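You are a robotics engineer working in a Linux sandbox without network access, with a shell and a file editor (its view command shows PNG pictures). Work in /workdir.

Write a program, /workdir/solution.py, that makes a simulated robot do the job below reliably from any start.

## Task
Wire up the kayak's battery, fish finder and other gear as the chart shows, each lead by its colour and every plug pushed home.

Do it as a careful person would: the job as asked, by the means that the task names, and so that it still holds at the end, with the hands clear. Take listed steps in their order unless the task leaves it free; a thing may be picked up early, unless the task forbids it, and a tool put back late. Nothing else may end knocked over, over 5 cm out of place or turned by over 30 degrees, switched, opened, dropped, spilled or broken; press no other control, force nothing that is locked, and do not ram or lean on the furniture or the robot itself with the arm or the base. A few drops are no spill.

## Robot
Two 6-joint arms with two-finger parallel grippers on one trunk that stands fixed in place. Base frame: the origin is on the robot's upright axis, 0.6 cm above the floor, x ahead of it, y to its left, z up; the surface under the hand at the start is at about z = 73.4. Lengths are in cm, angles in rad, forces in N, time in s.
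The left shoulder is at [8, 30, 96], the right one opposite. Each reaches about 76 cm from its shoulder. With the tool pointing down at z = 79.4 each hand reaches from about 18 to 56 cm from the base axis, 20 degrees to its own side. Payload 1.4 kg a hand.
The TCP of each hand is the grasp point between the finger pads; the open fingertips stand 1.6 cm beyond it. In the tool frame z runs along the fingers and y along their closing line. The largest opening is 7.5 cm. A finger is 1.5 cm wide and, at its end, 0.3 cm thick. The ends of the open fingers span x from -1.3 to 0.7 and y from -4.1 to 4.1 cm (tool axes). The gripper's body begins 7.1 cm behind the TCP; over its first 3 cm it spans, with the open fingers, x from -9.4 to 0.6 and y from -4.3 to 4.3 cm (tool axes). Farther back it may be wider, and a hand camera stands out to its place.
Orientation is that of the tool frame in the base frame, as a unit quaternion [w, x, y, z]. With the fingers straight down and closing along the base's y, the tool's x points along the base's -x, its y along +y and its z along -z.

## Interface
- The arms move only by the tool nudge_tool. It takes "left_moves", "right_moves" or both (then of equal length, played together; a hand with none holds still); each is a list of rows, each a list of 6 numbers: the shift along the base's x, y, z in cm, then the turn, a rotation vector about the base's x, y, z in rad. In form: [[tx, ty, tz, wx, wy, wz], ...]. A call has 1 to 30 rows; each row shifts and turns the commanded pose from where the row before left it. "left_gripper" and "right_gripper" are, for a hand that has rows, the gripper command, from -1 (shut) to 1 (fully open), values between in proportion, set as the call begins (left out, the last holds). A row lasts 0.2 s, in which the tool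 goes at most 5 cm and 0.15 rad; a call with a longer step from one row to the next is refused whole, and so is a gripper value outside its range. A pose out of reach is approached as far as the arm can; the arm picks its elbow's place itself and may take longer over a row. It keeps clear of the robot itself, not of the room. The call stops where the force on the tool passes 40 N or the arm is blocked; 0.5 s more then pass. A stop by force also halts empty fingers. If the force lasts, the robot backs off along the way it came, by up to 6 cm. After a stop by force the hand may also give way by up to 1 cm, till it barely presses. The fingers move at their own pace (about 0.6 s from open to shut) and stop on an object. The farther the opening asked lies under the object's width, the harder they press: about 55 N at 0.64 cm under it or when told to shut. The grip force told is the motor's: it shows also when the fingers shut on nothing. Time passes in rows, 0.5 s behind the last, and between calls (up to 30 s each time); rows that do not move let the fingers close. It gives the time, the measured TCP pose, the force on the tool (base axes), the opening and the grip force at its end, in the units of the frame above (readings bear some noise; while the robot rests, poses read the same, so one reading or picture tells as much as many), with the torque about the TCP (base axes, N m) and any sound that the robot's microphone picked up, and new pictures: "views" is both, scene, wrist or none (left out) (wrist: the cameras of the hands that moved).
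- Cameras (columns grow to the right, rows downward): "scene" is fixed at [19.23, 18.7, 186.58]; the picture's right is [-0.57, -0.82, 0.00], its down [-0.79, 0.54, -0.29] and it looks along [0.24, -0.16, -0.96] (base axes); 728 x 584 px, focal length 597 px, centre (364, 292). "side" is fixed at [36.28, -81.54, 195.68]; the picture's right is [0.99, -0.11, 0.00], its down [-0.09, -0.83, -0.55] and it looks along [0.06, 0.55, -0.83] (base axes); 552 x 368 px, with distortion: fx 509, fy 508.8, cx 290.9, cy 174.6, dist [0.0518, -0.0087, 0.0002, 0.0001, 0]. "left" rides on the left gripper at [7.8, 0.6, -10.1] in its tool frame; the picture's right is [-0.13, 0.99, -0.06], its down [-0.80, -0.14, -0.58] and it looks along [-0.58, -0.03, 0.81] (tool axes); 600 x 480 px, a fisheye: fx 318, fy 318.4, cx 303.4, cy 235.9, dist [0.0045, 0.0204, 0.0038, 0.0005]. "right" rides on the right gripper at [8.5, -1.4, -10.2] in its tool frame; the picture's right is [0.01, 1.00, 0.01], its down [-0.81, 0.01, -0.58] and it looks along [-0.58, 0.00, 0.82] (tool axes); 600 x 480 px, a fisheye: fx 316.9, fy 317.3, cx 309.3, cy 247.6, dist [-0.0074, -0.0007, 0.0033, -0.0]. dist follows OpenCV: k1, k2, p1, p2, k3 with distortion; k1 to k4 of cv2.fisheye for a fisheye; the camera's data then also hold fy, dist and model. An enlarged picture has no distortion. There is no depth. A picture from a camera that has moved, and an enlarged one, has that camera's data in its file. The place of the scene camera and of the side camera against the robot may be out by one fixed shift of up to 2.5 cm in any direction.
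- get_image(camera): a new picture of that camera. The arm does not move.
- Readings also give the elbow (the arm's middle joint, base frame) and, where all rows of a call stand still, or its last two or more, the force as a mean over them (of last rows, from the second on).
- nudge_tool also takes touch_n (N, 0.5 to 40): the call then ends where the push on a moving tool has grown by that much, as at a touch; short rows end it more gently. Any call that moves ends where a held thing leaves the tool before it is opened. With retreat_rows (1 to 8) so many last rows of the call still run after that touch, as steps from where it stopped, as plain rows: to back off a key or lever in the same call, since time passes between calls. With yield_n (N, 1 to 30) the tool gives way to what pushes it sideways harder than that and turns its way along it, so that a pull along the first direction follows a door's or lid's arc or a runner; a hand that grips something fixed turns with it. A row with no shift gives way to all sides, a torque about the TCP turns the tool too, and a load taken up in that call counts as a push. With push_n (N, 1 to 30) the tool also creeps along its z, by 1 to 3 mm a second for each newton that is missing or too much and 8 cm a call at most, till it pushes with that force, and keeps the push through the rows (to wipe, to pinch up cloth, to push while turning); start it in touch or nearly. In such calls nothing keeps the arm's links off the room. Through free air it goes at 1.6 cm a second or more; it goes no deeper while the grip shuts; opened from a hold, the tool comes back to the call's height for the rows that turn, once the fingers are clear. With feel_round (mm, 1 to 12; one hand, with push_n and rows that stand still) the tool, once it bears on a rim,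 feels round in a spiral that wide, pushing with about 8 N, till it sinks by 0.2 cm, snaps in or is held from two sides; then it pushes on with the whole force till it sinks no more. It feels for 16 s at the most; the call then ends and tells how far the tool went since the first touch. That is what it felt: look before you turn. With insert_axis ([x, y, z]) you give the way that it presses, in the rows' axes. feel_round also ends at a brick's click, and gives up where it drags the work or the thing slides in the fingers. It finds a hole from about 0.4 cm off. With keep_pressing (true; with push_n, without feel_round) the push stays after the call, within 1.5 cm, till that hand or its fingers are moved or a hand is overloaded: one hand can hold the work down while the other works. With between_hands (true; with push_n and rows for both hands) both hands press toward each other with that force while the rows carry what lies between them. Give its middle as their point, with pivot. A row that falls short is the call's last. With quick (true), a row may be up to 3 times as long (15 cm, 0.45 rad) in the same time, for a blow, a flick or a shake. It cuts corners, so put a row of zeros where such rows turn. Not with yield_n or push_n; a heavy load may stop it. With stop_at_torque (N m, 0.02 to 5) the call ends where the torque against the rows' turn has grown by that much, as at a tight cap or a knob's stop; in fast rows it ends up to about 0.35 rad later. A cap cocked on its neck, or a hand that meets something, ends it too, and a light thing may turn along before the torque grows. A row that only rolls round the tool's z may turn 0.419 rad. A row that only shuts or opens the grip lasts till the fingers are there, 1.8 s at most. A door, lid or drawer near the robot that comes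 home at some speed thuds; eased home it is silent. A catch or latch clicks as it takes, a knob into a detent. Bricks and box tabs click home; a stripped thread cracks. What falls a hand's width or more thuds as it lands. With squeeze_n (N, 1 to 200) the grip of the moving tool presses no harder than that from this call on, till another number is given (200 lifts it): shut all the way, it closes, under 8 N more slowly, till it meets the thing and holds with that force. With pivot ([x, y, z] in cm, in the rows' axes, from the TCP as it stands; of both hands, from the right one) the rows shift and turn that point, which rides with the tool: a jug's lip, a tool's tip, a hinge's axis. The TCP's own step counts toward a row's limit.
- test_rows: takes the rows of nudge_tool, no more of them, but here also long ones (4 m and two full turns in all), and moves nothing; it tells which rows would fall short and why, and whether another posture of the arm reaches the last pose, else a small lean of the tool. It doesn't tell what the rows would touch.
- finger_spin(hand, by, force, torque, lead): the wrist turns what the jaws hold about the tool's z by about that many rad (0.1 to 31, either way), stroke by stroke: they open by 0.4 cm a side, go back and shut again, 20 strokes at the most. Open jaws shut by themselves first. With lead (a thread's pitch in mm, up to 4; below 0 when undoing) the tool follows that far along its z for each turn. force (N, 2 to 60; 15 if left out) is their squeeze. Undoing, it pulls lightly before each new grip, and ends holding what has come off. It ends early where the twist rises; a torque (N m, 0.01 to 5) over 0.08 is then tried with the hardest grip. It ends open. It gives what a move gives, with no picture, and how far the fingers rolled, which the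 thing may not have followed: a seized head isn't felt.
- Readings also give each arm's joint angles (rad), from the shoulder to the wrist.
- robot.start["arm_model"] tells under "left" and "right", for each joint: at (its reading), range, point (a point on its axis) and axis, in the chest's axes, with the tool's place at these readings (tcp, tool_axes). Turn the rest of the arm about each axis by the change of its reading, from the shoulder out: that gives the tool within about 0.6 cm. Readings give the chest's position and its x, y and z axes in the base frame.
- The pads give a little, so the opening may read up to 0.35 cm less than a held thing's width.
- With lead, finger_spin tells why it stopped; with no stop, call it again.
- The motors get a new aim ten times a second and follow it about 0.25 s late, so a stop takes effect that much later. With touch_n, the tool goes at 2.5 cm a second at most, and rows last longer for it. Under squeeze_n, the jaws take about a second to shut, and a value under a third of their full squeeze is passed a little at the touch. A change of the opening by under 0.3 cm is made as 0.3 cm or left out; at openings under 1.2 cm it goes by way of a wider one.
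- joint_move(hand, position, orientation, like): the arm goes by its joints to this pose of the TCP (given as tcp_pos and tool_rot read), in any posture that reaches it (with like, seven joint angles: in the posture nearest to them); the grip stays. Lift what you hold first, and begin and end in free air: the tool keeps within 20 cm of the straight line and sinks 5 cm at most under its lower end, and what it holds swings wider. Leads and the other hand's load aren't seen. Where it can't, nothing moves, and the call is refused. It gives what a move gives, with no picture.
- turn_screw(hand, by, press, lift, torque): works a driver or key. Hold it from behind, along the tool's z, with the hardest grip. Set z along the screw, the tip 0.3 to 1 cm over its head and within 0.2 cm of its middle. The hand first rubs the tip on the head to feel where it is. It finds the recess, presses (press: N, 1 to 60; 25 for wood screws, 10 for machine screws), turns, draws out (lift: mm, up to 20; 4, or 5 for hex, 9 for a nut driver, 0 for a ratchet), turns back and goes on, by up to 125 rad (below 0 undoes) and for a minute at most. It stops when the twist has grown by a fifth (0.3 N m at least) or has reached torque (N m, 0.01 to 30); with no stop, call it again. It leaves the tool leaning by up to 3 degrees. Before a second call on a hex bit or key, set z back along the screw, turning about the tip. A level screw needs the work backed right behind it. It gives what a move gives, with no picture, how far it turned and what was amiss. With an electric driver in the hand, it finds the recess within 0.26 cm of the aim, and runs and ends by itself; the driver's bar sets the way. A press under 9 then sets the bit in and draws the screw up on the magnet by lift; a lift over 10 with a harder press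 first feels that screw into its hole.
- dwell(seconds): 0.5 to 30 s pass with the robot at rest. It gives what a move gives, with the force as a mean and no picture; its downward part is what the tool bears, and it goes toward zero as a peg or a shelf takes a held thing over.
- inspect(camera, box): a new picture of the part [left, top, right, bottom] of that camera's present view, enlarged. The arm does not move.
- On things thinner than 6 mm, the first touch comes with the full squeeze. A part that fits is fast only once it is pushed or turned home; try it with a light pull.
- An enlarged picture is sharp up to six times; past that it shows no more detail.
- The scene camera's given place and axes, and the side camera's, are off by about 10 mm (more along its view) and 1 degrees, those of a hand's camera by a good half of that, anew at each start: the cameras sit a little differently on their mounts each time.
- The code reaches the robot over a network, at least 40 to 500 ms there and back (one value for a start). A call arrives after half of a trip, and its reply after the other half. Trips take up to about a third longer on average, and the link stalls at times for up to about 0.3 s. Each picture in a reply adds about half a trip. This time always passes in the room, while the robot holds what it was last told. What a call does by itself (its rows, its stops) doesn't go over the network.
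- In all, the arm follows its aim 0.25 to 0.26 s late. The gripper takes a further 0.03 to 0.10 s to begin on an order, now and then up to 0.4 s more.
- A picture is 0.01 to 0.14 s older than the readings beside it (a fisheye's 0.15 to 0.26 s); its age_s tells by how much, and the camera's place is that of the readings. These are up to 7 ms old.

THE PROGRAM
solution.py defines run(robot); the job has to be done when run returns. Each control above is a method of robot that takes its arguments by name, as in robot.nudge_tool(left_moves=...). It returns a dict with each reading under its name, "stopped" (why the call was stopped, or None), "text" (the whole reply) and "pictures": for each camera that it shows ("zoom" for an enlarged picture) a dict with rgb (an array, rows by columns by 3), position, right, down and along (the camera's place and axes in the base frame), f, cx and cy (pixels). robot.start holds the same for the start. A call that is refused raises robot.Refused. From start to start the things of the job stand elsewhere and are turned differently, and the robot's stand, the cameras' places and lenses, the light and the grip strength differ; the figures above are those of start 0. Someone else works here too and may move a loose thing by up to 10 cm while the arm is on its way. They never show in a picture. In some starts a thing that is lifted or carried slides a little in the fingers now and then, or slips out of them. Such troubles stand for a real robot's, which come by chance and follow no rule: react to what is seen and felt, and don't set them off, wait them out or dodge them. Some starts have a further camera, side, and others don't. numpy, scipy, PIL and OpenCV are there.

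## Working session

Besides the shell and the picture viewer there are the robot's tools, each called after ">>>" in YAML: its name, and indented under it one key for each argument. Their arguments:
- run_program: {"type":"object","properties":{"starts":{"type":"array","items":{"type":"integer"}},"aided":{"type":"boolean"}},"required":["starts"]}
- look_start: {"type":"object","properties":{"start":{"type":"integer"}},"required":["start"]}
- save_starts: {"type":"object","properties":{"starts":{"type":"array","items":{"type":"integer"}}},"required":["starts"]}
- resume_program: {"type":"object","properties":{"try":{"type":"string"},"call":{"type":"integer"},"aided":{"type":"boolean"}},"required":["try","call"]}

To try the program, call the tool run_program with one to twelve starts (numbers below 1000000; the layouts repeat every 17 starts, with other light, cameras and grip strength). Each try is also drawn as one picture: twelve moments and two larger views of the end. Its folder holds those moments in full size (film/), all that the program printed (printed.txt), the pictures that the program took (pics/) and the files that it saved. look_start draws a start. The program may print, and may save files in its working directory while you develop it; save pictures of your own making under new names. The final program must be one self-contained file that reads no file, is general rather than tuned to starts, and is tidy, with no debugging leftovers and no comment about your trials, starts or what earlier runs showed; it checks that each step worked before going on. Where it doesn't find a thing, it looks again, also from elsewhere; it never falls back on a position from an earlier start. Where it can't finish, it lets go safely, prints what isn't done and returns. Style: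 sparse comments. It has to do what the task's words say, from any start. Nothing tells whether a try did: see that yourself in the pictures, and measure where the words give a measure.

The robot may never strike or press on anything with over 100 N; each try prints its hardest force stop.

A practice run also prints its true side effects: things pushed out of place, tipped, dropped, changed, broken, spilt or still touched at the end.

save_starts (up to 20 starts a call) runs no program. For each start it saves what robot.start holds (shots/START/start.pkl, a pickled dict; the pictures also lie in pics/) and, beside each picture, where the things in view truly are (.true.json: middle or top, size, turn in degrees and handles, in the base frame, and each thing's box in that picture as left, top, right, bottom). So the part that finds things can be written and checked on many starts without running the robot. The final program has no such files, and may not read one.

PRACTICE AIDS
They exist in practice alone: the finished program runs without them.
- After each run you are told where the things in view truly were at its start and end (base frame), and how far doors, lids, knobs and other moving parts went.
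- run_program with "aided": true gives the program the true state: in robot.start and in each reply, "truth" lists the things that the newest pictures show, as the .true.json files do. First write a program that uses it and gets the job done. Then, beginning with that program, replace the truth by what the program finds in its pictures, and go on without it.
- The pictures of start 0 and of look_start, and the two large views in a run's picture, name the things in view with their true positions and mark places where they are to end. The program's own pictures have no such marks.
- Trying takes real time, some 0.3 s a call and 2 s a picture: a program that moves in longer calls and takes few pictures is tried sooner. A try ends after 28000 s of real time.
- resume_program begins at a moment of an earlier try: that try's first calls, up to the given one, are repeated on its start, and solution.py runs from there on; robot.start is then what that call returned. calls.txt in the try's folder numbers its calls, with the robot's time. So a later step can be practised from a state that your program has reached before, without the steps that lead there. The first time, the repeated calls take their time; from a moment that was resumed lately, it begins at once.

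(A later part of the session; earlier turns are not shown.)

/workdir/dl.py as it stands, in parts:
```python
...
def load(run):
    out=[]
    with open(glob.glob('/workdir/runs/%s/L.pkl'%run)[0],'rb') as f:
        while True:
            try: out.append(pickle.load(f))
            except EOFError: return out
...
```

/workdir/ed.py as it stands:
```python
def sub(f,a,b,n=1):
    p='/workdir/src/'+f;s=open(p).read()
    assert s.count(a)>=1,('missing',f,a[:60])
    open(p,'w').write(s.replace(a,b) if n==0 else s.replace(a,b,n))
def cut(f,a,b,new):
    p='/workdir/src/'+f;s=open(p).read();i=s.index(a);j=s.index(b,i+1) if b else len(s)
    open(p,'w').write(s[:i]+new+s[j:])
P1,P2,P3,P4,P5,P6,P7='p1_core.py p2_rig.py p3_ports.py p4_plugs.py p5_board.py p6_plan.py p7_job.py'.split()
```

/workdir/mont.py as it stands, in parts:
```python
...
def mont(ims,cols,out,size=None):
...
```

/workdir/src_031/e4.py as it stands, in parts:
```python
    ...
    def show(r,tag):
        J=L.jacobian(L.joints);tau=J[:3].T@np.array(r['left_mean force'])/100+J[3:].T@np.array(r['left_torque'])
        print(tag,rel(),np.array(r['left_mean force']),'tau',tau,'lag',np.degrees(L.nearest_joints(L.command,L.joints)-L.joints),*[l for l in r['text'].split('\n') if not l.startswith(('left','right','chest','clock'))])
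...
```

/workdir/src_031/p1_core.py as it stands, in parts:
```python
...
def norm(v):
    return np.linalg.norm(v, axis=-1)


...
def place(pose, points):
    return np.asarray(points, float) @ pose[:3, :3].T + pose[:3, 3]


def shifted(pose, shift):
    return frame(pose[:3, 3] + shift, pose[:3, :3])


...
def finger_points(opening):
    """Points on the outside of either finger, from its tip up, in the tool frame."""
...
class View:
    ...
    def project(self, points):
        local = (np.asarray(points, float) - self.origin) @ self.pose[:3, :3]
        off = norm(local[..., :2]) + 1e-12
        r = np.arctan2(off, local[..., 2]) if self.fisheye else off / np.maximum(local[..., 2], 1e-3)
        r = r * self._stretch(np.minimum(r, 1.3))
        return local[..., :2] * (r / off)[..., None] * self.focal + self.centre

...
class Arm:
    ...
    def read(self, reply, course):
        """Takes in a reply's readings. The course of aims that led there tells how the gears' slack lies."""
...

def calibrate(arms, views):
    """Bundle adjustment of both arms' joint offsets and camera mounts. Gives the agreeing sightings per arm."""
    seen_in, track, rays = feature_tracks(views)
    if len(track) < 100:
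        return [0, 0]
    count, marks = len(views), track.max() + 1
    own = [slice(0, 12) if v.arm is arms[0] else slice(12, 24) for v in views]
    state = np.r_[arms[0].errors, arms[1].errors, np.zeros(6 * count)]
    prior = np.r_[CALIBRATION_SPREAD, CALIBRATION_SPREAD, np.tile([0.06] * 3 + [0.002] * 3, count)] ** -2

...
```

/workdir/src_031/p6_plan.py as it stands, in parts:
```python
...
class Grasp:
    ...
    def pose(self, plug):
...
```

```bash
cd /workdir && cat src/p7*.py; cat dl.py; cat tmp/h2.py
```

```text
# ---------------------------------------------------------------- the job

ORDER = ['green', 'blue', 'white', 'red', 'yellow']  # inner loops first; each second plug then falls clear of the loops
MOST_STEPS = 90
TRIAL_OFFSETS = [(0, 0), (0, 0), (0, 0.2), (0, 0), (0, -0.2), (0.2, 0), (0, 0), (-0.2, 0)]  # across and up

# Poses for the first look round, left hand then right: x, outwards, z, yaw outwards, lean.
SURVEY = [((31, 30, 93, 0, 15),) * 2, ((31, 34, 90, 40, 35),) * 2, ((32, 44, 88, -35, 40),) * 2,
          ((33, 22, 85, 0, 45),) * 2, ((33, 45, 97, 10, 10), (32, 2, 86, -10, 42)),
          ((35, 40, 99, -50, 50), (33, 5, 97, -35, 20)), ((33, 25, 100, 0, 40),) * 2,
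          ((33, 5, 97, -35, 20), (35, 40, 99, -50, 50)), ((32, 2, 86, -10, 42), (33, 45, 97, 10, 10))]


class Job:
    def __init__(self, robot):
        self.rig = Rig(robot)
        self.board = self.planner = None
        self.load = None  # the arm that carries something, what it carries, and the pose it was lifted to
        self.setbacks = []

    # ---- looking

    def views_from(self, paths, **options):
        self.rig.glide(paths, **options)
        return [self.rig.look(arm) for arm in paths]

    def survey(self):
        """Looks round to calibrate the arms and to find the ports; from other places again if need be."""
        rig = self.rig
        views = [View(rig.robot.start['pictures'][arm.name], arm) for arm in rig.arms]
        for ahead, out, up in ((0, 0, 0), (1, 4, 1), (-3, 8, 2)):
            for stop in SURVEY:
                poses = [tool_pose([x + ahead, (y + out) * arm.side, z + up], yaw * arm.side, lean)
                         for arm, (x, y, z, yaw, lean) in zip(rig.arms, stop)]
                with suppress(Trouble):
                    views += self.views_from({arm: straight_path(arm, arm.joints, pose) or [arm.joints]
                                              for arm, pose in zip(rig.arms, poses)})
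            row = port_row(find_rings(views[-30:])) if min(calibrate(rig.arms, views[-30:])) > 150 else None
            if row is not None:
                self.board = Board(row)
                self.planner = Planner(self.board, rig.arms)
                return
        raise Trouble('the ten ports were not found')

    def look_out(self, aside):
        goals = {arm: self.planner.lookout(arm, aside) for arm in self.rig.arms}
        for arm, goal in goals.items():
            if arm.pose[1, 3] * arm.side < 12:
                self.rig.glide({arm: self.planner.route(arm, goal)})
        views = self.views_from({arm: self.planner.route(arm, goal) for arm, goal in goals.items()})
        self.board.follow_battery(views)
        return Scene(self.board, views)

    def examine(self, arm, piece):
        """Looks down on a plug or cable from close by. Gives the view, the piece as it shows, and what lies round it."""
        self.travel(arm, self.planner.overhead(arm, piece), opening=OPENING)
        view = self.rig.zoom(arm, piece.centre, 6)
        clutter = Clutter([view], level_grid(piece.centre, (6, 6), 0.06))
        if isinstance(piece, Stretch):
            seen = clutter.fit_stretch(piece)
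        else:
            guesses = [piece] + self.board.loose_plugs(view, piece.colour, level_grid(piece.centre, (6, 6), 0.125))[:1]
            fits = [fit_plug([view], guess, UP, [0.5, 0.5, 0.25, 0.15, 0.12], reaches)
                    for guess in guesses for reaches in ([0.3, 0.15, 0.07], [0.2, 0.12, 0.07])]
            for fit in fits:
                fit.score *= body_colour(view, fit) == piece.colour
            seen = max(fits, key=lambda fit: fit.score)
        if seen.score < 0.55:
            self.setbacks.append(('find', piece))
            raise Trouble(f'the {piece.colour} lead is not where it was seen')
        return view, seen, clutter

    def gauge(self, arm, held, port):
        """One close picture of the held plug and the port."""
        self.check_grip(arm, held)
        centre = place(arm.pose, held.centre)
        return self.rig.zoom(arm, (centre + port.centre) / 2, 2.2 + norm(np.cross(centre - port.centre, port.inward)) / 2)

    # ---- moving

    def travel(self, arm, goal, held=None, **options):
        other = self.rig.other(arm)
        if min(place(goal, HAND)[:, 1] * arm.side) < 4 and other.pose[1, 3] * other.side < 36:
            aside = tool_pose([24, 44 * other.side, self.board.middle[2] + 21], 40 * other.side, 10)
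            self.rig.glide({other: self.planner.route(other, aside)})
        self.rig.glide({arm: self.planner.route(arm, goal, held)}, **options)

    def take(self, grasp, view, piece, clutter):
        """Picks a plug or a cable up. Gives it in the tool frame."""
        rig, arm = self.rig, grasp.arm
        thin = isinstance(piece, Stretch)
        self.travel(arm, shifted(grasp.pose(piece), UP * LIFT), opening=opening_for(clutter, piece, grasp.along))
        near = rig.zoom(arm, piece.centre, 4)
        if thin:
            closer = Clutter([near], level_grid(piece.centre, (4, 4), 0.06)).fit_stretch(piece)
        else:
            closer = fit_plug([view, near], piece, UP, [0.15, 0.15, 0.3, 0.05, 0.1], [0.2, 0.1, 0.06])
        if self.planner.taking(grasp, closer) == np.inf:
            closer.axis = piece.axis
        piece = closer if closer.score > 0.3 else piece
        pose = grasp.pose(piece)
        for rise in (1.8, 0.8, 0, 0):
            rig.line(arm, shifted(pose, UP * rise), pace=0.8)
            miss = place(arm.pose, PAD) - place(pose, PAD)
            if miss[2] > rise + 1.3 or abs(miss @ piece.axis) < 0.15 and miss[2] < 0.12:
                break
        if miss[2] > (0.7 if thin else 0.3 if grasp.lean > 40 else 0.5):
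            raise Trouble(f'the fingers do not get down beside the {piece.colour} lead')
        rig.grip(arm, 0)
        held = piece.moved(np.linalg.inv(arm.pose))
        held.centre[1], held.axis = 0, unit(held.axis * [1, 0, 1])
        self.check_grip(arm, held)
        self.load = arm, held, shifted(pose, UP * LIFT)
        rig.line(arm, shifted(pose, UP * LIFT), pace=1.2)
        self.check_grip(arm, held)
        return held

    def check_grip(self, arm, held):
        width = 2 * held.radius * held.scale
        if not max(0.08, width - 0.45) < arm.opening < max(0.95, width + 0.05):
            raise Trouble(f'the fingers do not hold the {held.colour} lead as they should')

    def lay_down(self, arm):
        """Lowers the hand to the bench, lets go and rises."""
        rig, pose = self.rig, arm.pose
        camera = self.board.height(place(pose, arm.camera[:3, 3])) - 1.8
        drop = min(camera, self.board.height(place(pose, FINGERTIPS)).min() - 0.4)
        self.load = None
        if drop > 0.4:
            rig.line(arm, shifted(pose, -UP * drop), pace=1)
        rig.grip(arm, OPENING)
        rig.line(arm, shifted(pose, UP * (LIFT - drop)), pace=1.2)

    # ---- plugging in

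    def before_port(self, arm, held, port, gap):
        """The tool's pose with the held plug's tip so far in front of the port."""
        cost, *angles = self.planner.plugging(arm, held, port)
        if cost == np.inf:
            raise Trouble(f'the {held.colour} plug sits badly in the fingers')
        return pose_holding(held, self.board.seated_plug(port, held.colour, PIN * held.scale + gap), *angles)

    def line_up(self, arm, held, port, side):
        """Holds a plug beside its port, then before it, and measures both. Gives the plug in the tool frame."""
        board, right = self.board, np.cross(port.inward, UP)
        before, share = self.before_port(arm, held, port, 3), 0.3
        for aside in (1.4, 3, -3):
            self.travel(arm, shifted(before, (right * aside * side + UP * 2.3) * board.scale), held)
            if port.device == 'battery' and board.follow_battery([self.rig.look(arm)]):
                raise Trouble('the battery has moved')
            view = self.gauge(arm, held, port)
            ring = sight_ring(view, port.centre, port.inward, RING_RADIUS * board.scale)
            if ring and ring[1] > share:
                port.centre, share = ring
            if share > 0.5:
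                break
        if share <= 0.3:
            raise Trouble(f'the port {port} is not seen')
        self.rig.line(arm, self.before_port(arm, held, port, 2.4), pace=1.1)
        held = fit_held([view, self.gauge(arm, held, port)], held)
        if held.score < 0.6:
            raise Trouble(f'the {held.colour} plug has slipped in the fingers')
        return held

    def plug_in(self, arm, held, port, side):
        for _ in range(3):
            across, up = TRIAL_OFFSETS[port.misses % len(TRIAL_OFFSETS)]
            port.misses += 1
            held = self.line_up(arm, held, port, side)
            aim = shifted(self.before_port(arm, held, port, -0.15), np.cross(port.inward, UP) * across + UP * (up - 0.03))
            thrust = Thrust(self.rig, arm, aim, held.at(PLUG_TIP), port.inward)
            self.listen()
            entered = thrust.touch() and thrust.drive(22) > 0.1
            port.home = self.rig.heard('snap')
            if port.home or entered or not thrust.withdraw():
                port.colour, port.misses, port.presses = held.colour, 0, 4
                return self.release(arm, port)
        raise Trouble(f'the {held.colour} plug does not go into {port}')

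    def release(self, arm, port):
        """Lets the arm go slack, and lets go of a plug in its port."""
        self.load = None
        self.rig.follow({arm: [arm.joints + arm.droop]})
        self.rig.grip(arm, OPENING)
        if self.rig.heard('snap') or port.home:
            port.home, port.presses = True, 0
        self.rig.line(arm, shifted(arm.pose, UP * 3 - port.inward * 1.5), pace=0.8)

    def press_home(self, port):
        """Takes a plug that sits in its port with a lower hand, which can push harder, and pushes it home."""
        rig = self.rig
        port.presses -= 1
        force = 31 if port.presses > 2 or port.home or port.device == 'battery' else 35
        arm, held, roll = self.planner.pressing(port, force)
        pose = pose_holding(held, self.board.seated_plug(port, port.colour, 0.1 if port.home else 0.4), roll)
        self.travel(arm, shifted(pose, UP * 3 - port.inward), opening=OPENING)
        for rise in (1.6, 0.6, 0):
            rig.line(arm, shifted(pose, UP * rise), pace=0.8)
        self.listen()
        rig.grip(arm, 0)
        if arm.opening < 0.8:
            port.colour, port.home, port.presses = None, False, 0
        else:
            Thrust(rig, arm, pose, held.at(PLUG_TIP), port.inward).drive(force)
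        self.release(arm, port)

    def listen(self):
        """A snap that no push made may be a plug coming out: then all are to be pressed again."""
        if self.rig.heard('snap'):
            for port in self.board.ports.values():
                port.presses = max(port.presses, bool(port.colour))

    def let_go(self):
        """Puts back what a hand carries, opens the fingers and raises the hands off the bench."""
        if self.load:
            arm, held, pose = self.load
            with suppress(Trouble):
                if arm.opening > 0.08:
                    with suppress(Trouble):
                        self.travel(arm, pose, held)
                    self.lay_down(arm)
            self.load = None
        for arm in self.rig.arms:
            with suppress(Trouble):
                if arm.opening < OPENING - 0.25:
                    self.rig.grip(arm, OPENING)
                if self.board.height(arm.pose[:3, 3]) < 6:
                    self.rig.line(arm, shifted(arm.pose, UP * 4))

    # ---- the steps

    def connect(self, end, port, arm):
        """Takes a plug and plugs it in."""
        view, plug, clutter = self.examine(arm, end.plug)
        grasp = self.planner.direct(plug, port, [arm])[1]
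        if not grasp or crowding(clutter, plug, grasp.along) > 17 * (1 + self.tried('shift', end.plug)):
            raise Trouble(f'the {end.colour} plug cannot be taken as it lies')
        held = self.take(grasp, view, plug, clutter)
        self.plug_in(arm, held, port, np.sign((end.cable[-1] - port.centre) @ np.cross(port.inward, UP)))

    def shift(self, end, port, clutter):
        """Moves a lead so that its plug lies better."""
        def setbacks(piece):
            return self.tried('hold', piece)

        if len(self.open_ports(end.colour)) == 1 and self.board.beyond(end.plug.centre) > 4.5:
            grasp, piece, places = self.planner.haul(end, clutter, setbacks)
        else:
            grasp, piece, places = self.planner.shift(end, port, clutter, setbacks)
        self.setbacks.append(('hold', piece))
        bearable = crowding(clutter, piece, 0) + 16 * self.tried('shift', end.plug)
        view, piece, clutter = self.examine(grasp.arm, piece)
        if crowding(clutter, piece, 0) > bearable or self.planner.taking(grasp, piece) == np.inf:
            raise Trouble(f'the {end.colour} lead cannot be taken there')
        held = self.take(grasp, view, piece, clutter)
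        for stop in places:
            self.travel(grasp.arm, grasp.pose(stop), held)
        self.lay_down(grasp.arm)

    # ---- the whole

    def open_ports(self, colour):
        return [port for port in self.board.ports_for(colour) if not port.colour]

    def tried(self, step, piece):
        """How often a step was tried on a piece where it lies now."""
        return sum(step == other_step and piece.colour == other.colour and norm(piece.centre - other.centre) < 1.6
                   for other_step, other in self.setbacks)

    def steps(self, colour):
        return sum(step in ('connect', 'shift') and piece.colour == colour for step, piece in self.setbacks)

    def lead_rank(self, colour, ends):
        """How late a lead should be wired. One that is begun or may slide off goes first, one that gives trouble waits."""
        hanging = any(self.board.beyond(end.plug.centre) > 5 for end in ends if end.colour == colour)
        urgency = 5 if len(self.open_ports(colour)) == 1 else 10 * hanging
        return ORDER.index(colour) - urgency + 2 * max(0, self.steps(colour) - 8)

    def end_rank(self, end, port, ends):
        """How little it suits to put this plug into this port next, by how the rest of the lead will then lie."""
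        board = self.board
        rank = 2 * port.misses - 4 * min(6, board.beyond(end.plug.centre)) + 5 * (not end.plug.score)
        ports = self.open_ports(end.colour)
        if len(ports) == 1:
            return rank
        far = next((other.plug for other in ends if other.colour == end.colour and other is not end),
                   Plug(end.colour, end.cable[-1], end.cable[-1] - end.cable[-7], board.scale))
        crossed = (far.centre - end.plug.centre) @ unit(port.centre - ports[port is ports[0]].centre)
        length, span = board.lead_length(end.colour) - 2, far.centre - port.centre
        slack = max(0, 0.85 * length - norm(span))
        pushed = far.at(slack) - 0.3 * board.inward * slack
        bulge = max(0, length ** 2 - span @ span) / max(1, length + span @ board.inward) * 0.42
        risk = 2 * board.beyond(pushed) + 4 * board.beyond(port.centre - board.inward * bulge)
        landing = port.centre[1] + np.sign(span[1]) * (length - 7)
        looped = any(other.colour and abs(other.centre[1] - landing) < 6 for other in board.ports.values())
        return rank + max(0, crossed) + 0.25 * slack + risk + 6 * looped

    def choose(self, scene):
        """The end to deal with next, its port, and a grasp if it is to be plugged in as it lies."""
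        ends = [end for colour in CHART if self.open_ports(colour)
                for end in scene.loose_ends(colour, lambda plug: self.tried('find', plug) > (plug.score > 0.65))]
        if not ends:
            raise Trouble('no loose lead is seen')
        for end in sorted(ends, key=lambda end: -self.board.beyond(end.plug.centre)):
            ports = self.open_ports(end.colour)
            brink = self.board.beyond(end.plug.centre)
            if len(ports) == 2 and 1 < brink < 11 and self.tried('shift', end.plug) < min(4, brink) and self.steps(end.colour) < 10:
                return end, min(ports, key=lambda port: self.end_rank(end, port, ends)), None
        colour = min((end.colour for end in ends), key=lambda colour: self.lead_rank(colour, ends))
        choices = []
        for end, port in itertools.product([end for end in ends if end.colour == colour], self.open_ports(colour)):
            rank = self.end_rank(end, port, ends)
            choices.append((rank + 22 + 7 * self.tried('shift', end.plug), end, port, None))
            if (end.plug.score or not self.board.beyond(end.plug.centre)) and abs(self.board.turn_due(end, port)) < np.pi:
                effort, grasp = self.planner.direct(end.plug, port, self.rig.arms)
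                effort += 2 * crowding(scene.clutter, end.plug, -0.6) + 36 * self.tried('connect', end.plug)
                choices.append((rank + effort / 2, end, port, grasp))
        return min(choices, key=lambda choice: choice[0])[1:]

    def review(self, scene):
        """Has the fingers check each port whose state the pictures doubt a second time."""
        for colour in CHART:
            for port in self.board.ports_for(colour):
                if (port.colour or port.misses) and scene.shows_seated(port, colour) == (not port.colour):
                    port.doubts += 1
                    if port.doubts in (2, 6, 12):
                        port.colour, port.presses = colour, 2

    def wire(self):
        ports = self.board.ports.values()
        calm = 0
        for aside in itertools.islice(itertools.cycle((22, 18, 26)), MOST_STEPS):
            try:
                self.listen()
                due = [port for port in ports if port.presses]
                calm = calm + 1 if all(port.colour for port in ports) and not due else 0
                if calm > 2:
                    return
                if due:
                    self.press_home(due[0])
                    continue
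                scene = self.look_out(aside)
                self.review(scene)
                if not calm and not any(port.presses for port in ports):
                    end, port, grasp = self.choose(scene)
                    self.setbacks.append(('connect' if grasp else 'shift', end.plug))
                    if grasp:
                        self.connect(end, port, grasp.arm)
                    else:
                        self.shift(end, port, scene.clutter)
            except Trouble as trouble:
                print(f'Looking again, as {trouble}.')
                self.let_go()

    def report(self):
        undone = [f'the {colour} plug ' + (f'was not heard to snap home in {port}' if port.colour else f'is not in {port}')
                  for colour in CHART for port in self.board.ports_for(colour) if not port.home]
        print('Not done: ' + '; '.join(undone) + '.' if undone else 'All ten plugs are home.')


def run(robot):
    job = Job(robot)
    try:
        job.survey()
    except Trouble as trouble:
        print(f'Not done: nothing is wired, as {trouble}.')
        return
    job.wire()
    job.let_go()
    job.report()
exec(open('/workdir/lib.py').read());exec(open('/workdir/src/d1.py').read())
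def load(run):
    out=[]
    with open(glob.glob('/workdir/runs/%s/L.pkl'%run)[0],'rb') as f:
        while True:
            try: out.append(pickle.load(f))
            except EOFError: return out
def tile(v,p,tag='',S=300,draw=True):
    im=v.rgb[...,::-1].copy()
    if draw: im=draw_plug(v,p.at(1.35),p.axis,p.scale,im)
    x,y=v.project(p.centre);w=int(min(600,v.pixels_per_cm(p.centre)*(3.2 if abs(p.axis@unit(p.centre-v.origin))>.92 else 7)))
    im=cv2.resize(cv2.getRectSubPix(im,(w,w),(float(np.clip(x,0,599)),float(np.clip(y,0,599)))),(S,S),interpolation=cv2.INTER_AREA)[::-1,::-1].copy()
    cv2.putText(im,tag+' %.2f'%p.score,(2,14),0,.5,(0,255,0));return im
exec(open('dl.py').read())
import inspect
src=open('src/p4_plugs.py').read();src=src[src.index('def fit_held'):src.index('def body_colour')]
exec(src.replace('np.linspace(-0.24, 0.24, 25)','np.linspace(-0.7, 0.7, 57)').replace('3 * asides','0.3 * asides').replace('-0.8, 0.8, 81','-0.6,0.6,41'))
H=pickle.load(open('tmp/H.pkl','rb'));O={}
for run in sorted({h[0] for h in H}):
    for n in ('left','right'):
        R=[r for x,r in H if x==run and r[2][0].arm.name==n][:4];a=R[0][2][0].arm
        F=[fit_held(r[2],r[3]) for r in R];y=[f.centre[1] for f in F];up=[(f.centre-r[3].centre)@np.cross(r[3].axis,[0,1,0]) for f,r in zip(F,R)]
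        O[run,n]=np.median(y)
        print(run[-2:],n[0],'y%5.2f ±%.2f up%5.2f'%(np.median(y),np.std(y),np.median(up)),np.degrees(a.errors[:6]).round(1),a.errors[6:9].round(1),np.degrees(a.errors[9:]).round(1))
pickle.dump(O,open('tmp/O.pkl','wb'))
```

```bash
cd /workdir && cat > tmp/e.py <<'EOF'
from ed import *
sub(P1,'''def calibrate(arms, views):
''','''def fingertip_rays(arm, views):
    """The open fingertips in the tool frame, and the rays in the hand's camera along which their dark outlines show."""
    view = views[0]
    brightness = np.percentile([v.grey for v in views], 85, axis=0).astype(np.float32)
    tips, rays = [], []
    for finger in finger_points(arm.opening):
        pixels = view.project(place(view.pose @ np.linalg.inv(arm.mount), np.r_[finger[:12], [finger[:8].mean(0)]]))
        outline = np.zeros((64, 64), np.float32)
        cv2.fillConvexPoly(outline, cv2.convexHull(np.int32(16 * (pixels[:-1] - pixels[-1] + 31.5))), 1, shift=4)
        outline = cv2.erode(outline, np.ones((3, 3)))
        edges = cv2.GaussianBlur(outline, (0, 0), 3) - cv2.GaussianBlur(outline, (0, 0), 1)
        patch = cv2.getRectSubPix(brightness, (144, 144), tuple(pixels[-1]))
        lightness = np.log((patch + 10) / (np.percentile(patch, 4) + 10)).clip(0, 0.5).astype(np.float32)
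        shift = np.subtract(cv2.minMaxLoc(cv2.matchTemplate(lightness, edges, cv2.TM_CCOEFF))[3], 40)
        tips.append(finger[:8].mean(0))
        rays.append(view.rays(pixels[-1] + shift) @ view.pose[:3, :3])
    return np.array(tips), np.array(rays)


def calibrate(arms, views):
''')
EOF
python3 - < tmp/e.py; cat build.sh; cat lib.py; cat > tmp/f1.py <<'EOF'
exec(open('dl.py').read())
D=pickle.load(open('tmp/SV.pkl','rb'));O=pickle.load(open('tmp/O.pkl','rb'));R=[];ims=[]
for run,(arms,V,tr) in D.items():
    for a in arms:
        W=[v for v in V if v.arm is a];tips,rays=fingertip_rays(a,W)
        c=a.camera;d=rays@c[:3,:3].T;rg=norm(tips-c[:3,3]);e=c[:3,3]+d*rg[:,None]-tips
        m=a.mount;d0=rays@m[:3,:3].T;e0=m[:3,3]+d0*norm(tips-m[:3,3])[:,None]-tips
        y=(c[:3,3]+d*(((tips-c[:3,3])@[-.6,0,.8])/(d@[-.6,0,.8]))[:,None]-tips)
        R.append([O[run,a.name],y[:,1].mean(),y[0,1]-y[1,1],(y@[.8,0,.6]).mean(),(y[0]-y[1])@[.8,0,.6],e0[:,1].mean()])
        v=W[0];v.pose=np.eye(4);S=np.percentile([w.grey for w in W],85,axis=0).astype(np.uint8)
        for r in rays:
            im=cv2.cvtColor(cv2.resize(cv2.getRectSubPix(S,(50,60),tuple(v.project(r))),None,fx=2,fy=2),cv2.COLOR_GRAY2BGR);cv2.circle(im,(50,60),2,(255,0,255),-1);ims.append(im)
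R=np.array(R);print(R.mean(0).round(3),R.std(0).round(3),np.abs(R).max(0).round(2));print(np.corrcoef(R[:,0],R[:,1])[0,1],(R[:,0]-R[:,1]).mean(),(R[:,0]-R[:,1]).std())
mont(ims,16,'tmp/lk.png')
EOF
./build.sh d1; python3 tmp/f1.py
```

```text
#!/bin/sh
cd /workdir; cat src/p[0-9]*.py src/dev_base.py $(for x in "$@"; do echo src/$x.py; done) > solution.py; python3 -m py_compile solution.py
import glob as _g
for _f in sorted(_g.glob('/workdir/src/p[0-9]*.py'))+['/workdir/src/dev_base.py']: exec(compile(open(_f).read(),_f,'exec'))
sys.path.insert(0,'/workdir')
from mont import mont
[ 0.1  -0.18  0.57 -0.52  0.62 -0.18] [0.1  0.32 0.67 0.47 0.8  0.38] [0.49 0.83 1.9  1.35 2.04 0.9 ]
0.09044160796872269 0.27655234066357265 0.33136583613786824
```

View /workdir/tmp/lk.png

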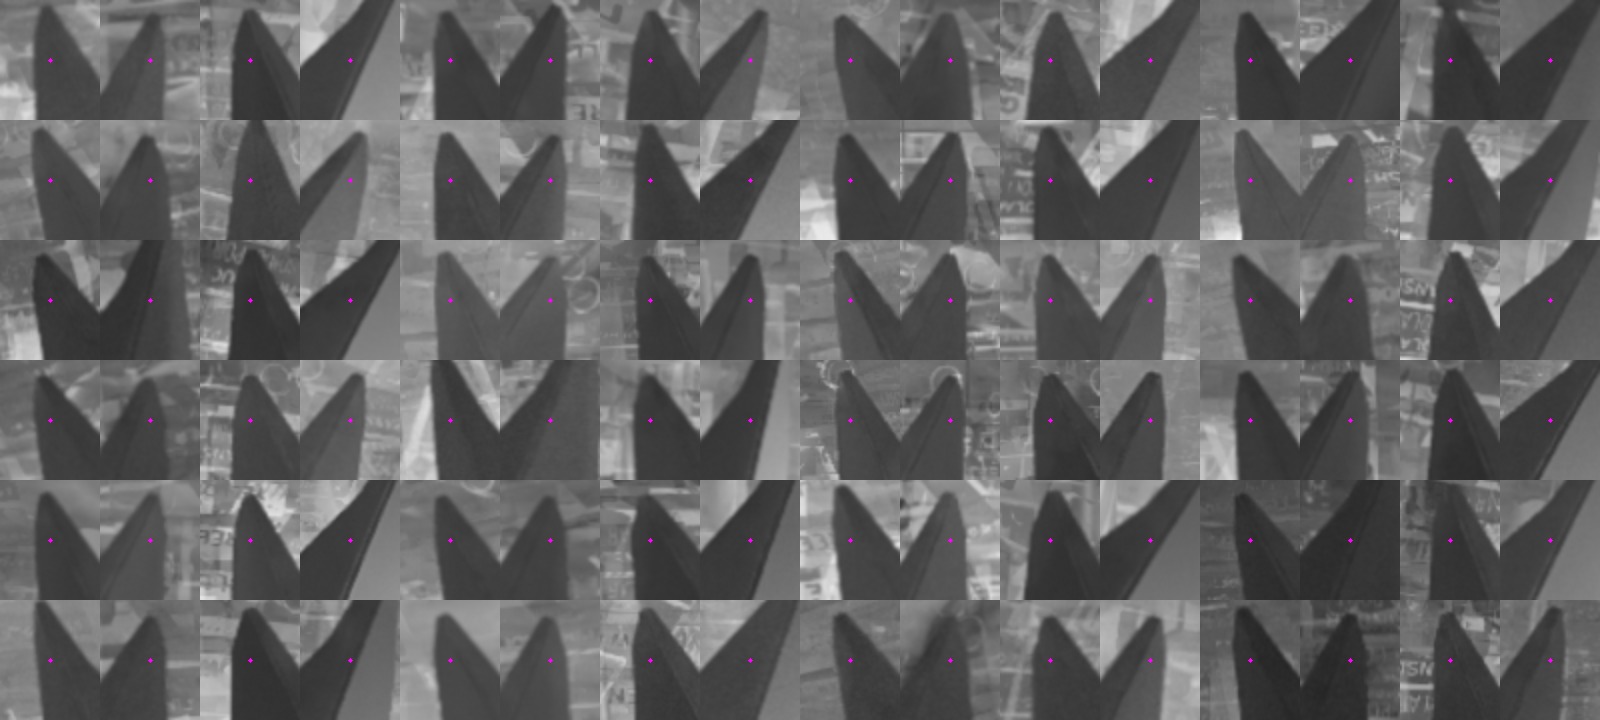

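```bash
cd /workdir && cat > tmp/e.py <<'EOF'
from ed import *
cut(P1,'def fingertip_rays','def calibrate(','''def fingertip_rays(arm, views):
    """The open fingertips in the tool frame, and the rays in the hand's camera along which their dark outlines show."""
    def edges(image, faint):
        slope = np.dstack(np.gradient(cv2.GaussianBlur(np.float32(image), (0, 0), 1.2)))
        return slope / np.hypot(norm(slope), faint)[..., None]

    view, fingers, rays = views[0], finger_points(arm.opening), []
    for finger in place(view.pose @ np.linalg.inv(arm.mount), fingers):
        tip = view.project(finger[:4].mean(0))
        outline = np.ones((49, 49), np.float32)
        cv2.fillConvexPoly(outline, cv2.convexHull(np.int32(16 * (view.project(finger[:12]) - tip + 24))), 0, shift=4)
        lasting = np.mean([edges(cv2.getRectSubPix(v.grey, (119, 119), tuple(tip)), 2) for v in views], 0)
        likeness = cv2.matchTemplate(lasting, edges(cv2.dilate(outline, np.ones((3, 3))), 0.2), cv2.TM_CCORR)
        rays.append(view.rays(tip + cv2.minMaxLoc(likeness)[3] - 35) @ view.pose[:3, :3])
    return fingers[:, :4].mean(1), np.array(rays)


''')
EOF
python3 - < tmp/e.py; ./build.sh d1; python3 tmp/f1.py
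```

```text
[ 0.1  -0.11  0.53 -0.47  0.46 -0.13] [0.1  0.28 0.59 0.44 0.7  0.35] [0.49 0.81 1.89 1.33 2.04 0.94]
0.13622360445630294 0.2097018019487943 0.2842998346519752
```

View /workdir/tmp/lk.png

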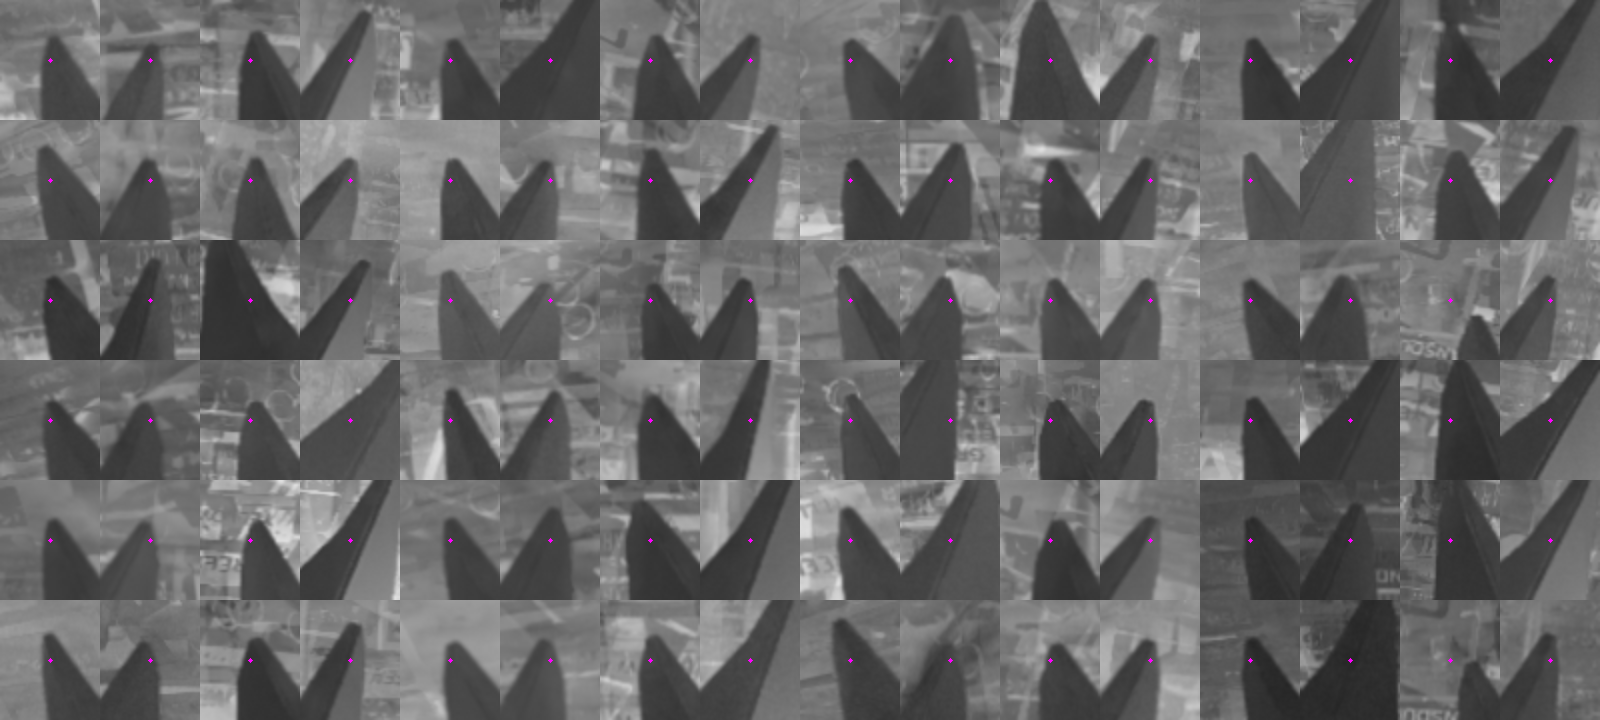

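```bash
cd /workdir && cat > tmp/f2.py <<'EOF'
exec(open('dl.py').read())
D=pickle.load(open('tmp/SV.pkl','rb'));O=pickle.load(open('tmp/O.pkl','rb'))
def edges(image, faint):
    slope = np.dstack(np.gradient(cv2.GaussianBlur(np.float32(image), (0, 0), 1.2)))
    return slope / np.hypot(norm(slope), faint)[..., None]
C=[]
for run,(arms,V,tr) in D.items():
    for a in arms:
        W=[v for v in V if v.arm is a];v=W[0];v.pose=shifted(a.camera,[0,-O[run,a.name],0])
        for way in (1,-1):
            tip=v.project([0,way*3.9,1.2])
            C.append((v,way,tip,np.mean([edges(cv2.getRectSubPix(w.grey,(57,57),tuple(tip)),2) for w in W],0)))
def sc(p):
    s=0
    for v,way,tip,L in C:
        P=np.array([(x,way*(3.75+y),z) for z,(a,b,t0,t) in zip((p[12],.3,-1.2),p[:12].reshape(3,4)) for x in (a,b) for y in (t0,t)])
        o=np.ones((147,147),np.float32);cv2.fillConvexPoly(o,cv2.convexHull(np.int32(16*(3*(v.project(P)-tip)+73))),0,shift=4)
        T=edges(cv2.resize(o,(49,49),interpolation=cv2.INTER_AREA),.2)
        s+=cv2.matchTemplate(L,T,cv2.TM_CCORR).max()/np.sqrt((T*T).sum())
    return s/len(C)
p=np.array([-.4,.4,0,.3,-1,.5,0,.6,-2,.6,0,1.,1.6]);b=sc(p)
for st in (.2,.1,.1,.05,.05,.025):
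    for i in range(13):
        for w in (1,-1):
            while True:
                q=p.copy();q[i]+=w*st;s=sc(q)
                if s>b+1e-4: p,b=q,s
                else: break
    print(b,p.round(2),flush=True)
EOF
python3 tmp/f2.py
```

```text
9.486386 [-0.4  0.6  0.2  0.3 -0.8  0.1  0.2  0.6 -2.6  0.2 -0.2  1.   1.8]
9.9477 [-0.6  0.4  0.1  0.3 -0.8  0.1  0.2  0.6 -2.5  0.1 -0.2  1.   1.9]
9.993283 [-0.7  0.3  0.1  0.3 -0.8  0.1  0.2  0.6 -2.7  0.1 -0.2  1.   2. ]
10.002233 [-0.8   0.3   0.1   0.25 -0.8   0.1   0.2   0.6  -2.7   0.1  -0.2   1.    2.05]
10.004508 [-0.85  0.3   0.1   0.25 -0.8   0.1   0.2   0.6  -2.65  0.1  -0.2   1.    2.05]
10.0196085 [-0.88  0.3   0.1   0.28 -0.8   0.1   0.2   0.6  -2.48  0.07 -0.2   1.    2.05]
```

```bash
cd /workdir && sed -i 's/for i in range(13):/for i in (0,1,3,4,5,7,8,9,11):/; s/(57,57)/(61,61)/' tmp/f2.py && cat >> tmp/f2.py <<'EOF'
ims=[];SH=[]
for v,way,tip,L in C:
    P=np.array([(x,way*(3.75+y),z) for z,(a,b,t0,t) in zip((p[12],.3,-1.2),p[:12].reshape(3,4)) for x in (a,b) for y in (t0,t)])
    o=np.ones((147,147),np.float32);cv2.fillConvexPoly(o,cv2.convexHull(np.int32(16*(3*(v.project(P)-tip)+73))),0,shift=4)
    T=edges(cv2.resize(o,(49,49),interpolation=cv2.INTER_AREA),.2);sh=np.array(cv2.minMaxLoc(cv2.matchTemplate(L,T,cv2.TM_CCORR))[3])-6;SH.append(sh)
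    im=cv2.cvtColor(cv2.resize((norm(L)*255).astype(np.uint8),None,fx=3,fy=3),cv2.COLOR_GRAY2BGR)
    cv2.polylines(im,[cv2.convexHull(np.int32(3*(v.project(P)-tip+sh)+91.5))],True,(255,0,255));ims.append(im)
print(np.reshape(SH,(-1,4,2)).mean(0),np.reshape(SH,(-1,4,2)).std(0))
mont(ims[:32],8,'tmp/lk.png')
EOF
python3 tmp/f2.py
```

```text
10.09728 [-0.4  0.6  0.   0.1 -1.8  0.3  0.   0.6 -2.  -0.   0.   1.   1.6]
10.164628 [-0.8  0.6  0.   0.1 -1.9  0.3  0.   0.6 -2.  -0.   0.   1.   1.6]
10.166898 [-0.7  0.6  0.   0.1 -2.   0.3  0.   0.6 -2.  -0.   0.   1.   1.6]
10.176729 [-0.7   0.6   0.    0.15 -2.    0.3   0.    0.6  -2.    0.05  0.    1.    1.6 ]
10.176967 [-0.7   0.6   0.    0.15 -1.95  0.3   0.    0.6  -2.    0.05  0.    1.    1.6 ]
10.179044 [-0.7   0.6   0.    0.12 -2.    0.27  0.    0.6  -2.    0.05  0.    1.    1.6 ]
[[ 2.25  1.71]
 [-4.38  3.71]
 [ 2.33  3.38]
 [-4.29  3.38]] [[0.78 1.88]
 [1.25 2.88]
 [0.8  1.82]
 [1.27 2.43]]
```

View /workdir/tmp/lk.png

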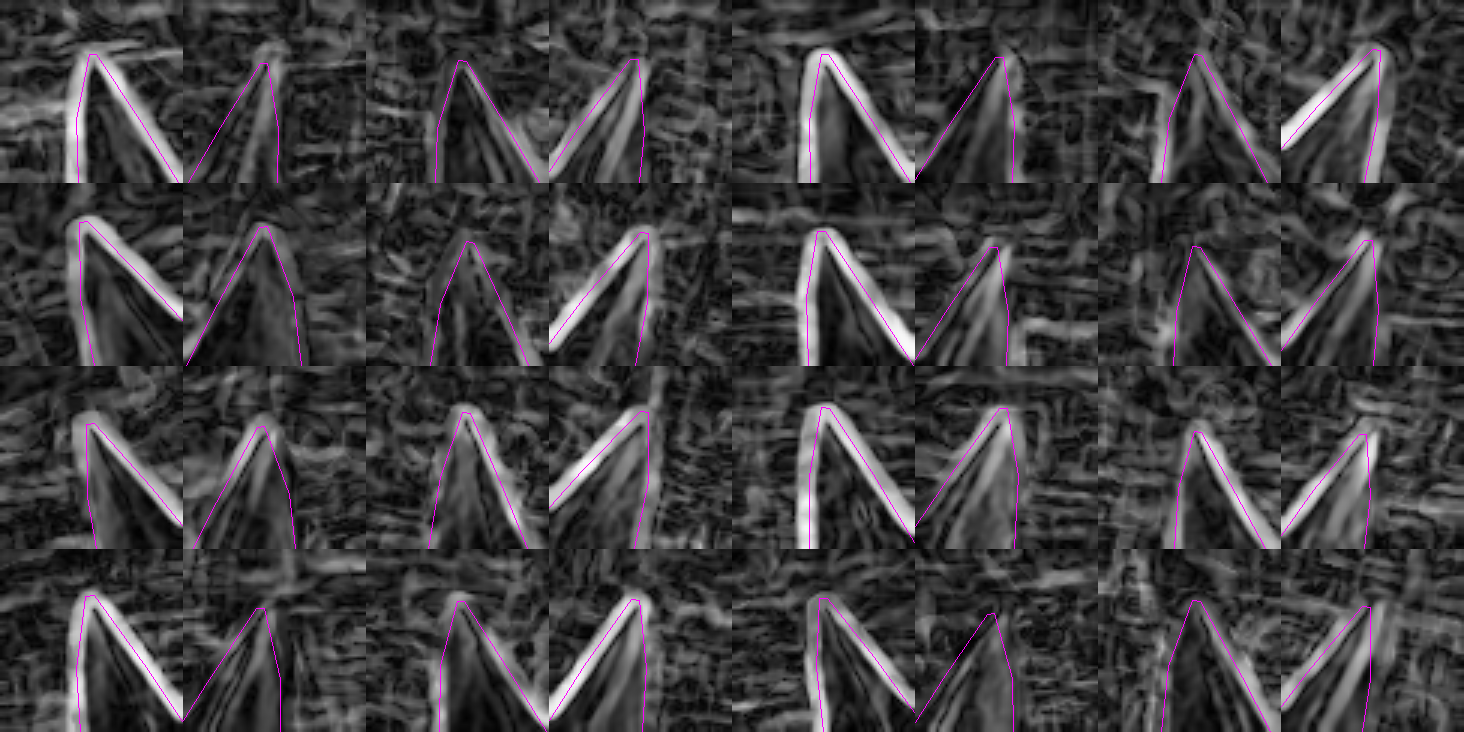

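```bash
cd /workdir && cat > tmp/f3.py <<'EOF'
exec(open('dl.py').read())
D=pickle.load(open('tmp/SV.pkl','rb'));O=pickle.load(open('tmp/O.pkl','rb'));R=[]
for run,(arms,V,tr) in D.items():
    for a in arms:
        W=[v for v in V if v.arm is a];S=np.percentile([w.grey for w in W],85,axis=0);m=cv2.erode((S>90).astype(np.uint8),np.ones((9,9)))
        R.append((abs(O[run,a.name]-.1),run,a.name,O[run,a.name],m.mean(),sum(V[i].arm is a for i in tr[0]),np.dstack([S,S,np.where(m,S,S+60)]).clip(0,255).astype(np.uint8)))
R.sort(key=lambda r:-r[0])
for r in R[:10]+R[-8:]: print(r[1:3],'%.2f %.2f %d'%r[3:6])
mont([cv2.resize(r[6],None,fx=.6,fy=.6) for r in R[:8]+R[-4:]],4,'tmp/lk.png')
EOF
python3 tmp/f3.py
```

```text
('031_start87', 'left') 0.49 0.40 582
('031_start72', 'right') 0.34 0.83 947
('031_start73', 'right') -0.06 0.75 676
('028_start63', 'left') -0.05 0.79 1086
('028_start68', 'left') -0.05 0.77 616
('028_start65', 'right') 0.25 0.81 1273
('031_start74', 'right') 0.25 0.66 653
('031_start87', 'right') -0.04 0.73 713
('028_start69', 'left') -0.03 0.79 816
('031_start72', 'left') -0.03 0.81 1073
('028_start66', 'right') 0.12 0.80 1000
('031_start79', 'right') 0.11 0.69 443
('031_start83', 'right') 0.11 0.81 1102
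('028_start60', 'left') 0.10 0.68 1498
('028_start67', 'left') 0.10 0.50 892
('028_start69', 'right') 0.10 0.83 823
('031_start71', 'left') 0.10 0.74 883
('031_start81', 'left') 0.10 0.79 1037
```

View /workdir/tmp/lk.png

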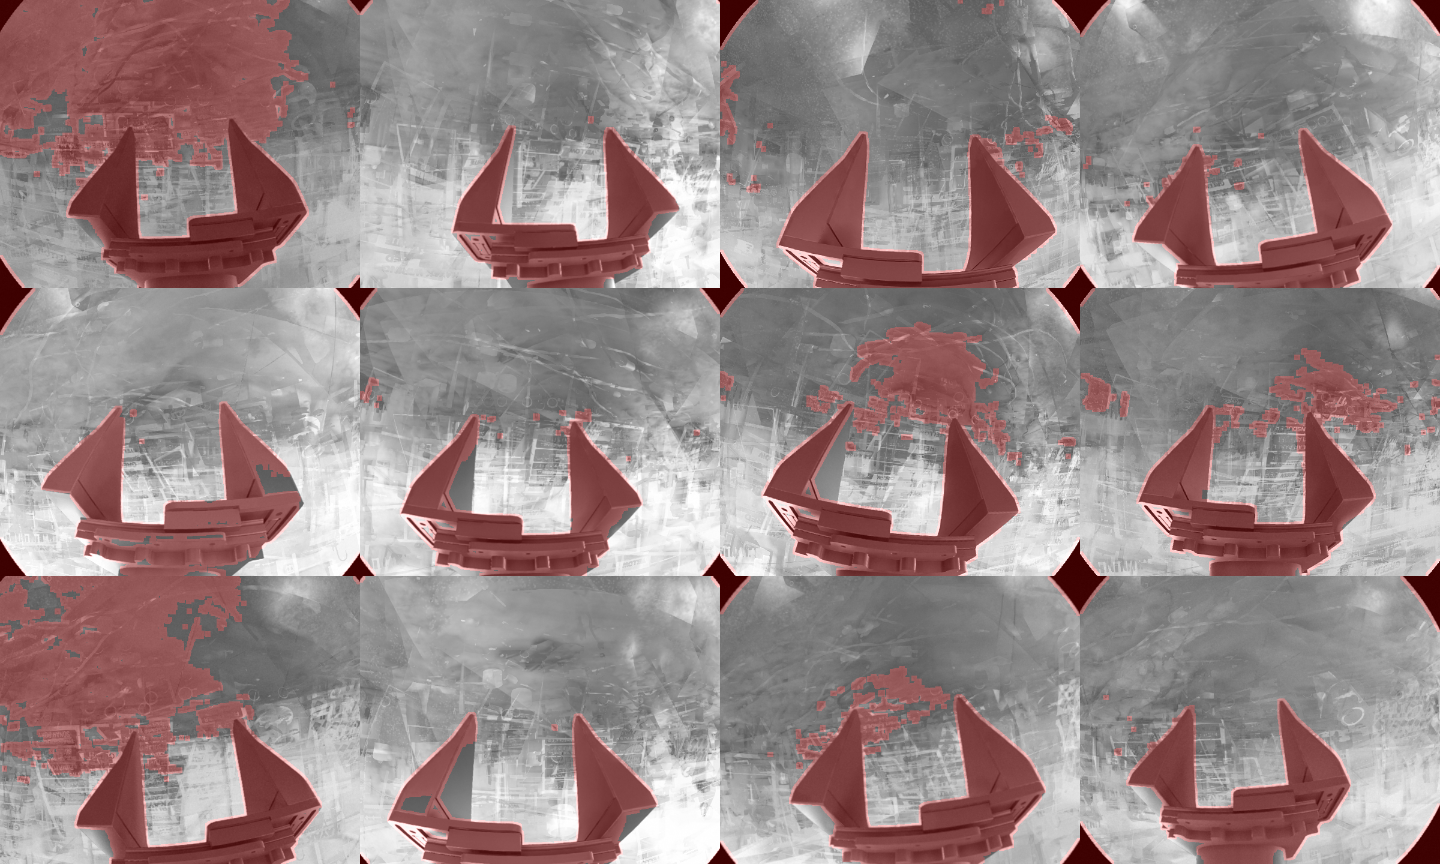

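```bash
cd /workdir && sed -i 's/np.mean(\[edges(cv2.getRectSubPix(w.grey,(61,61),tuple(tip)),2) for w in W\],0)/np.mean([edges(s,2) for s in np.sort([cv2.getRectSubPix(w.grey,(61,61),tuple(tip)) for w in W],0)[-3:]],0)/' tmp/f2.py && python3 tmp/f2.py
```

```text
18.338055 [-0.6  0.6  0.   0.3 -1.   0.5  0.   0.6 -1.8  0.2  0.   1.   1.6]
18.596394 [-0.6  0.7  0.   0.2 -1.   0.5  0.   0.6 -2.6  0.1  0.   1.   1.6]
18.596394 [-0.6  0.7  0.   0.2 -1.   0.5  0.   0.6 -2.6  0.1  0.   1.   1.6]
18.609114 [-0.55  0.7   0.    0.2  -1.    0.5   0.    0.6  -2.7   0.15  0.    1.    1.6 ]
18.609114 [-0.55  0.7   0.    0.2  -1.    0.5   0.    0.6  -2.7   0.15  0.    1.    1.6 ]
18.611357 [-0.55  0.7   0.    0.22 -1.    0.5   0.    0.6  -2.7   0.17  0.    1.    1.6 ]
[[ 1.21  4.33]
 [-1.58  4.5 ]
 [ 0.54  4.79]
 [-1.58  4.25]] [[0.64 1.86]
 [0.86 1.85]
 [0.58 1.15]
 [0.7  1.51]]
```

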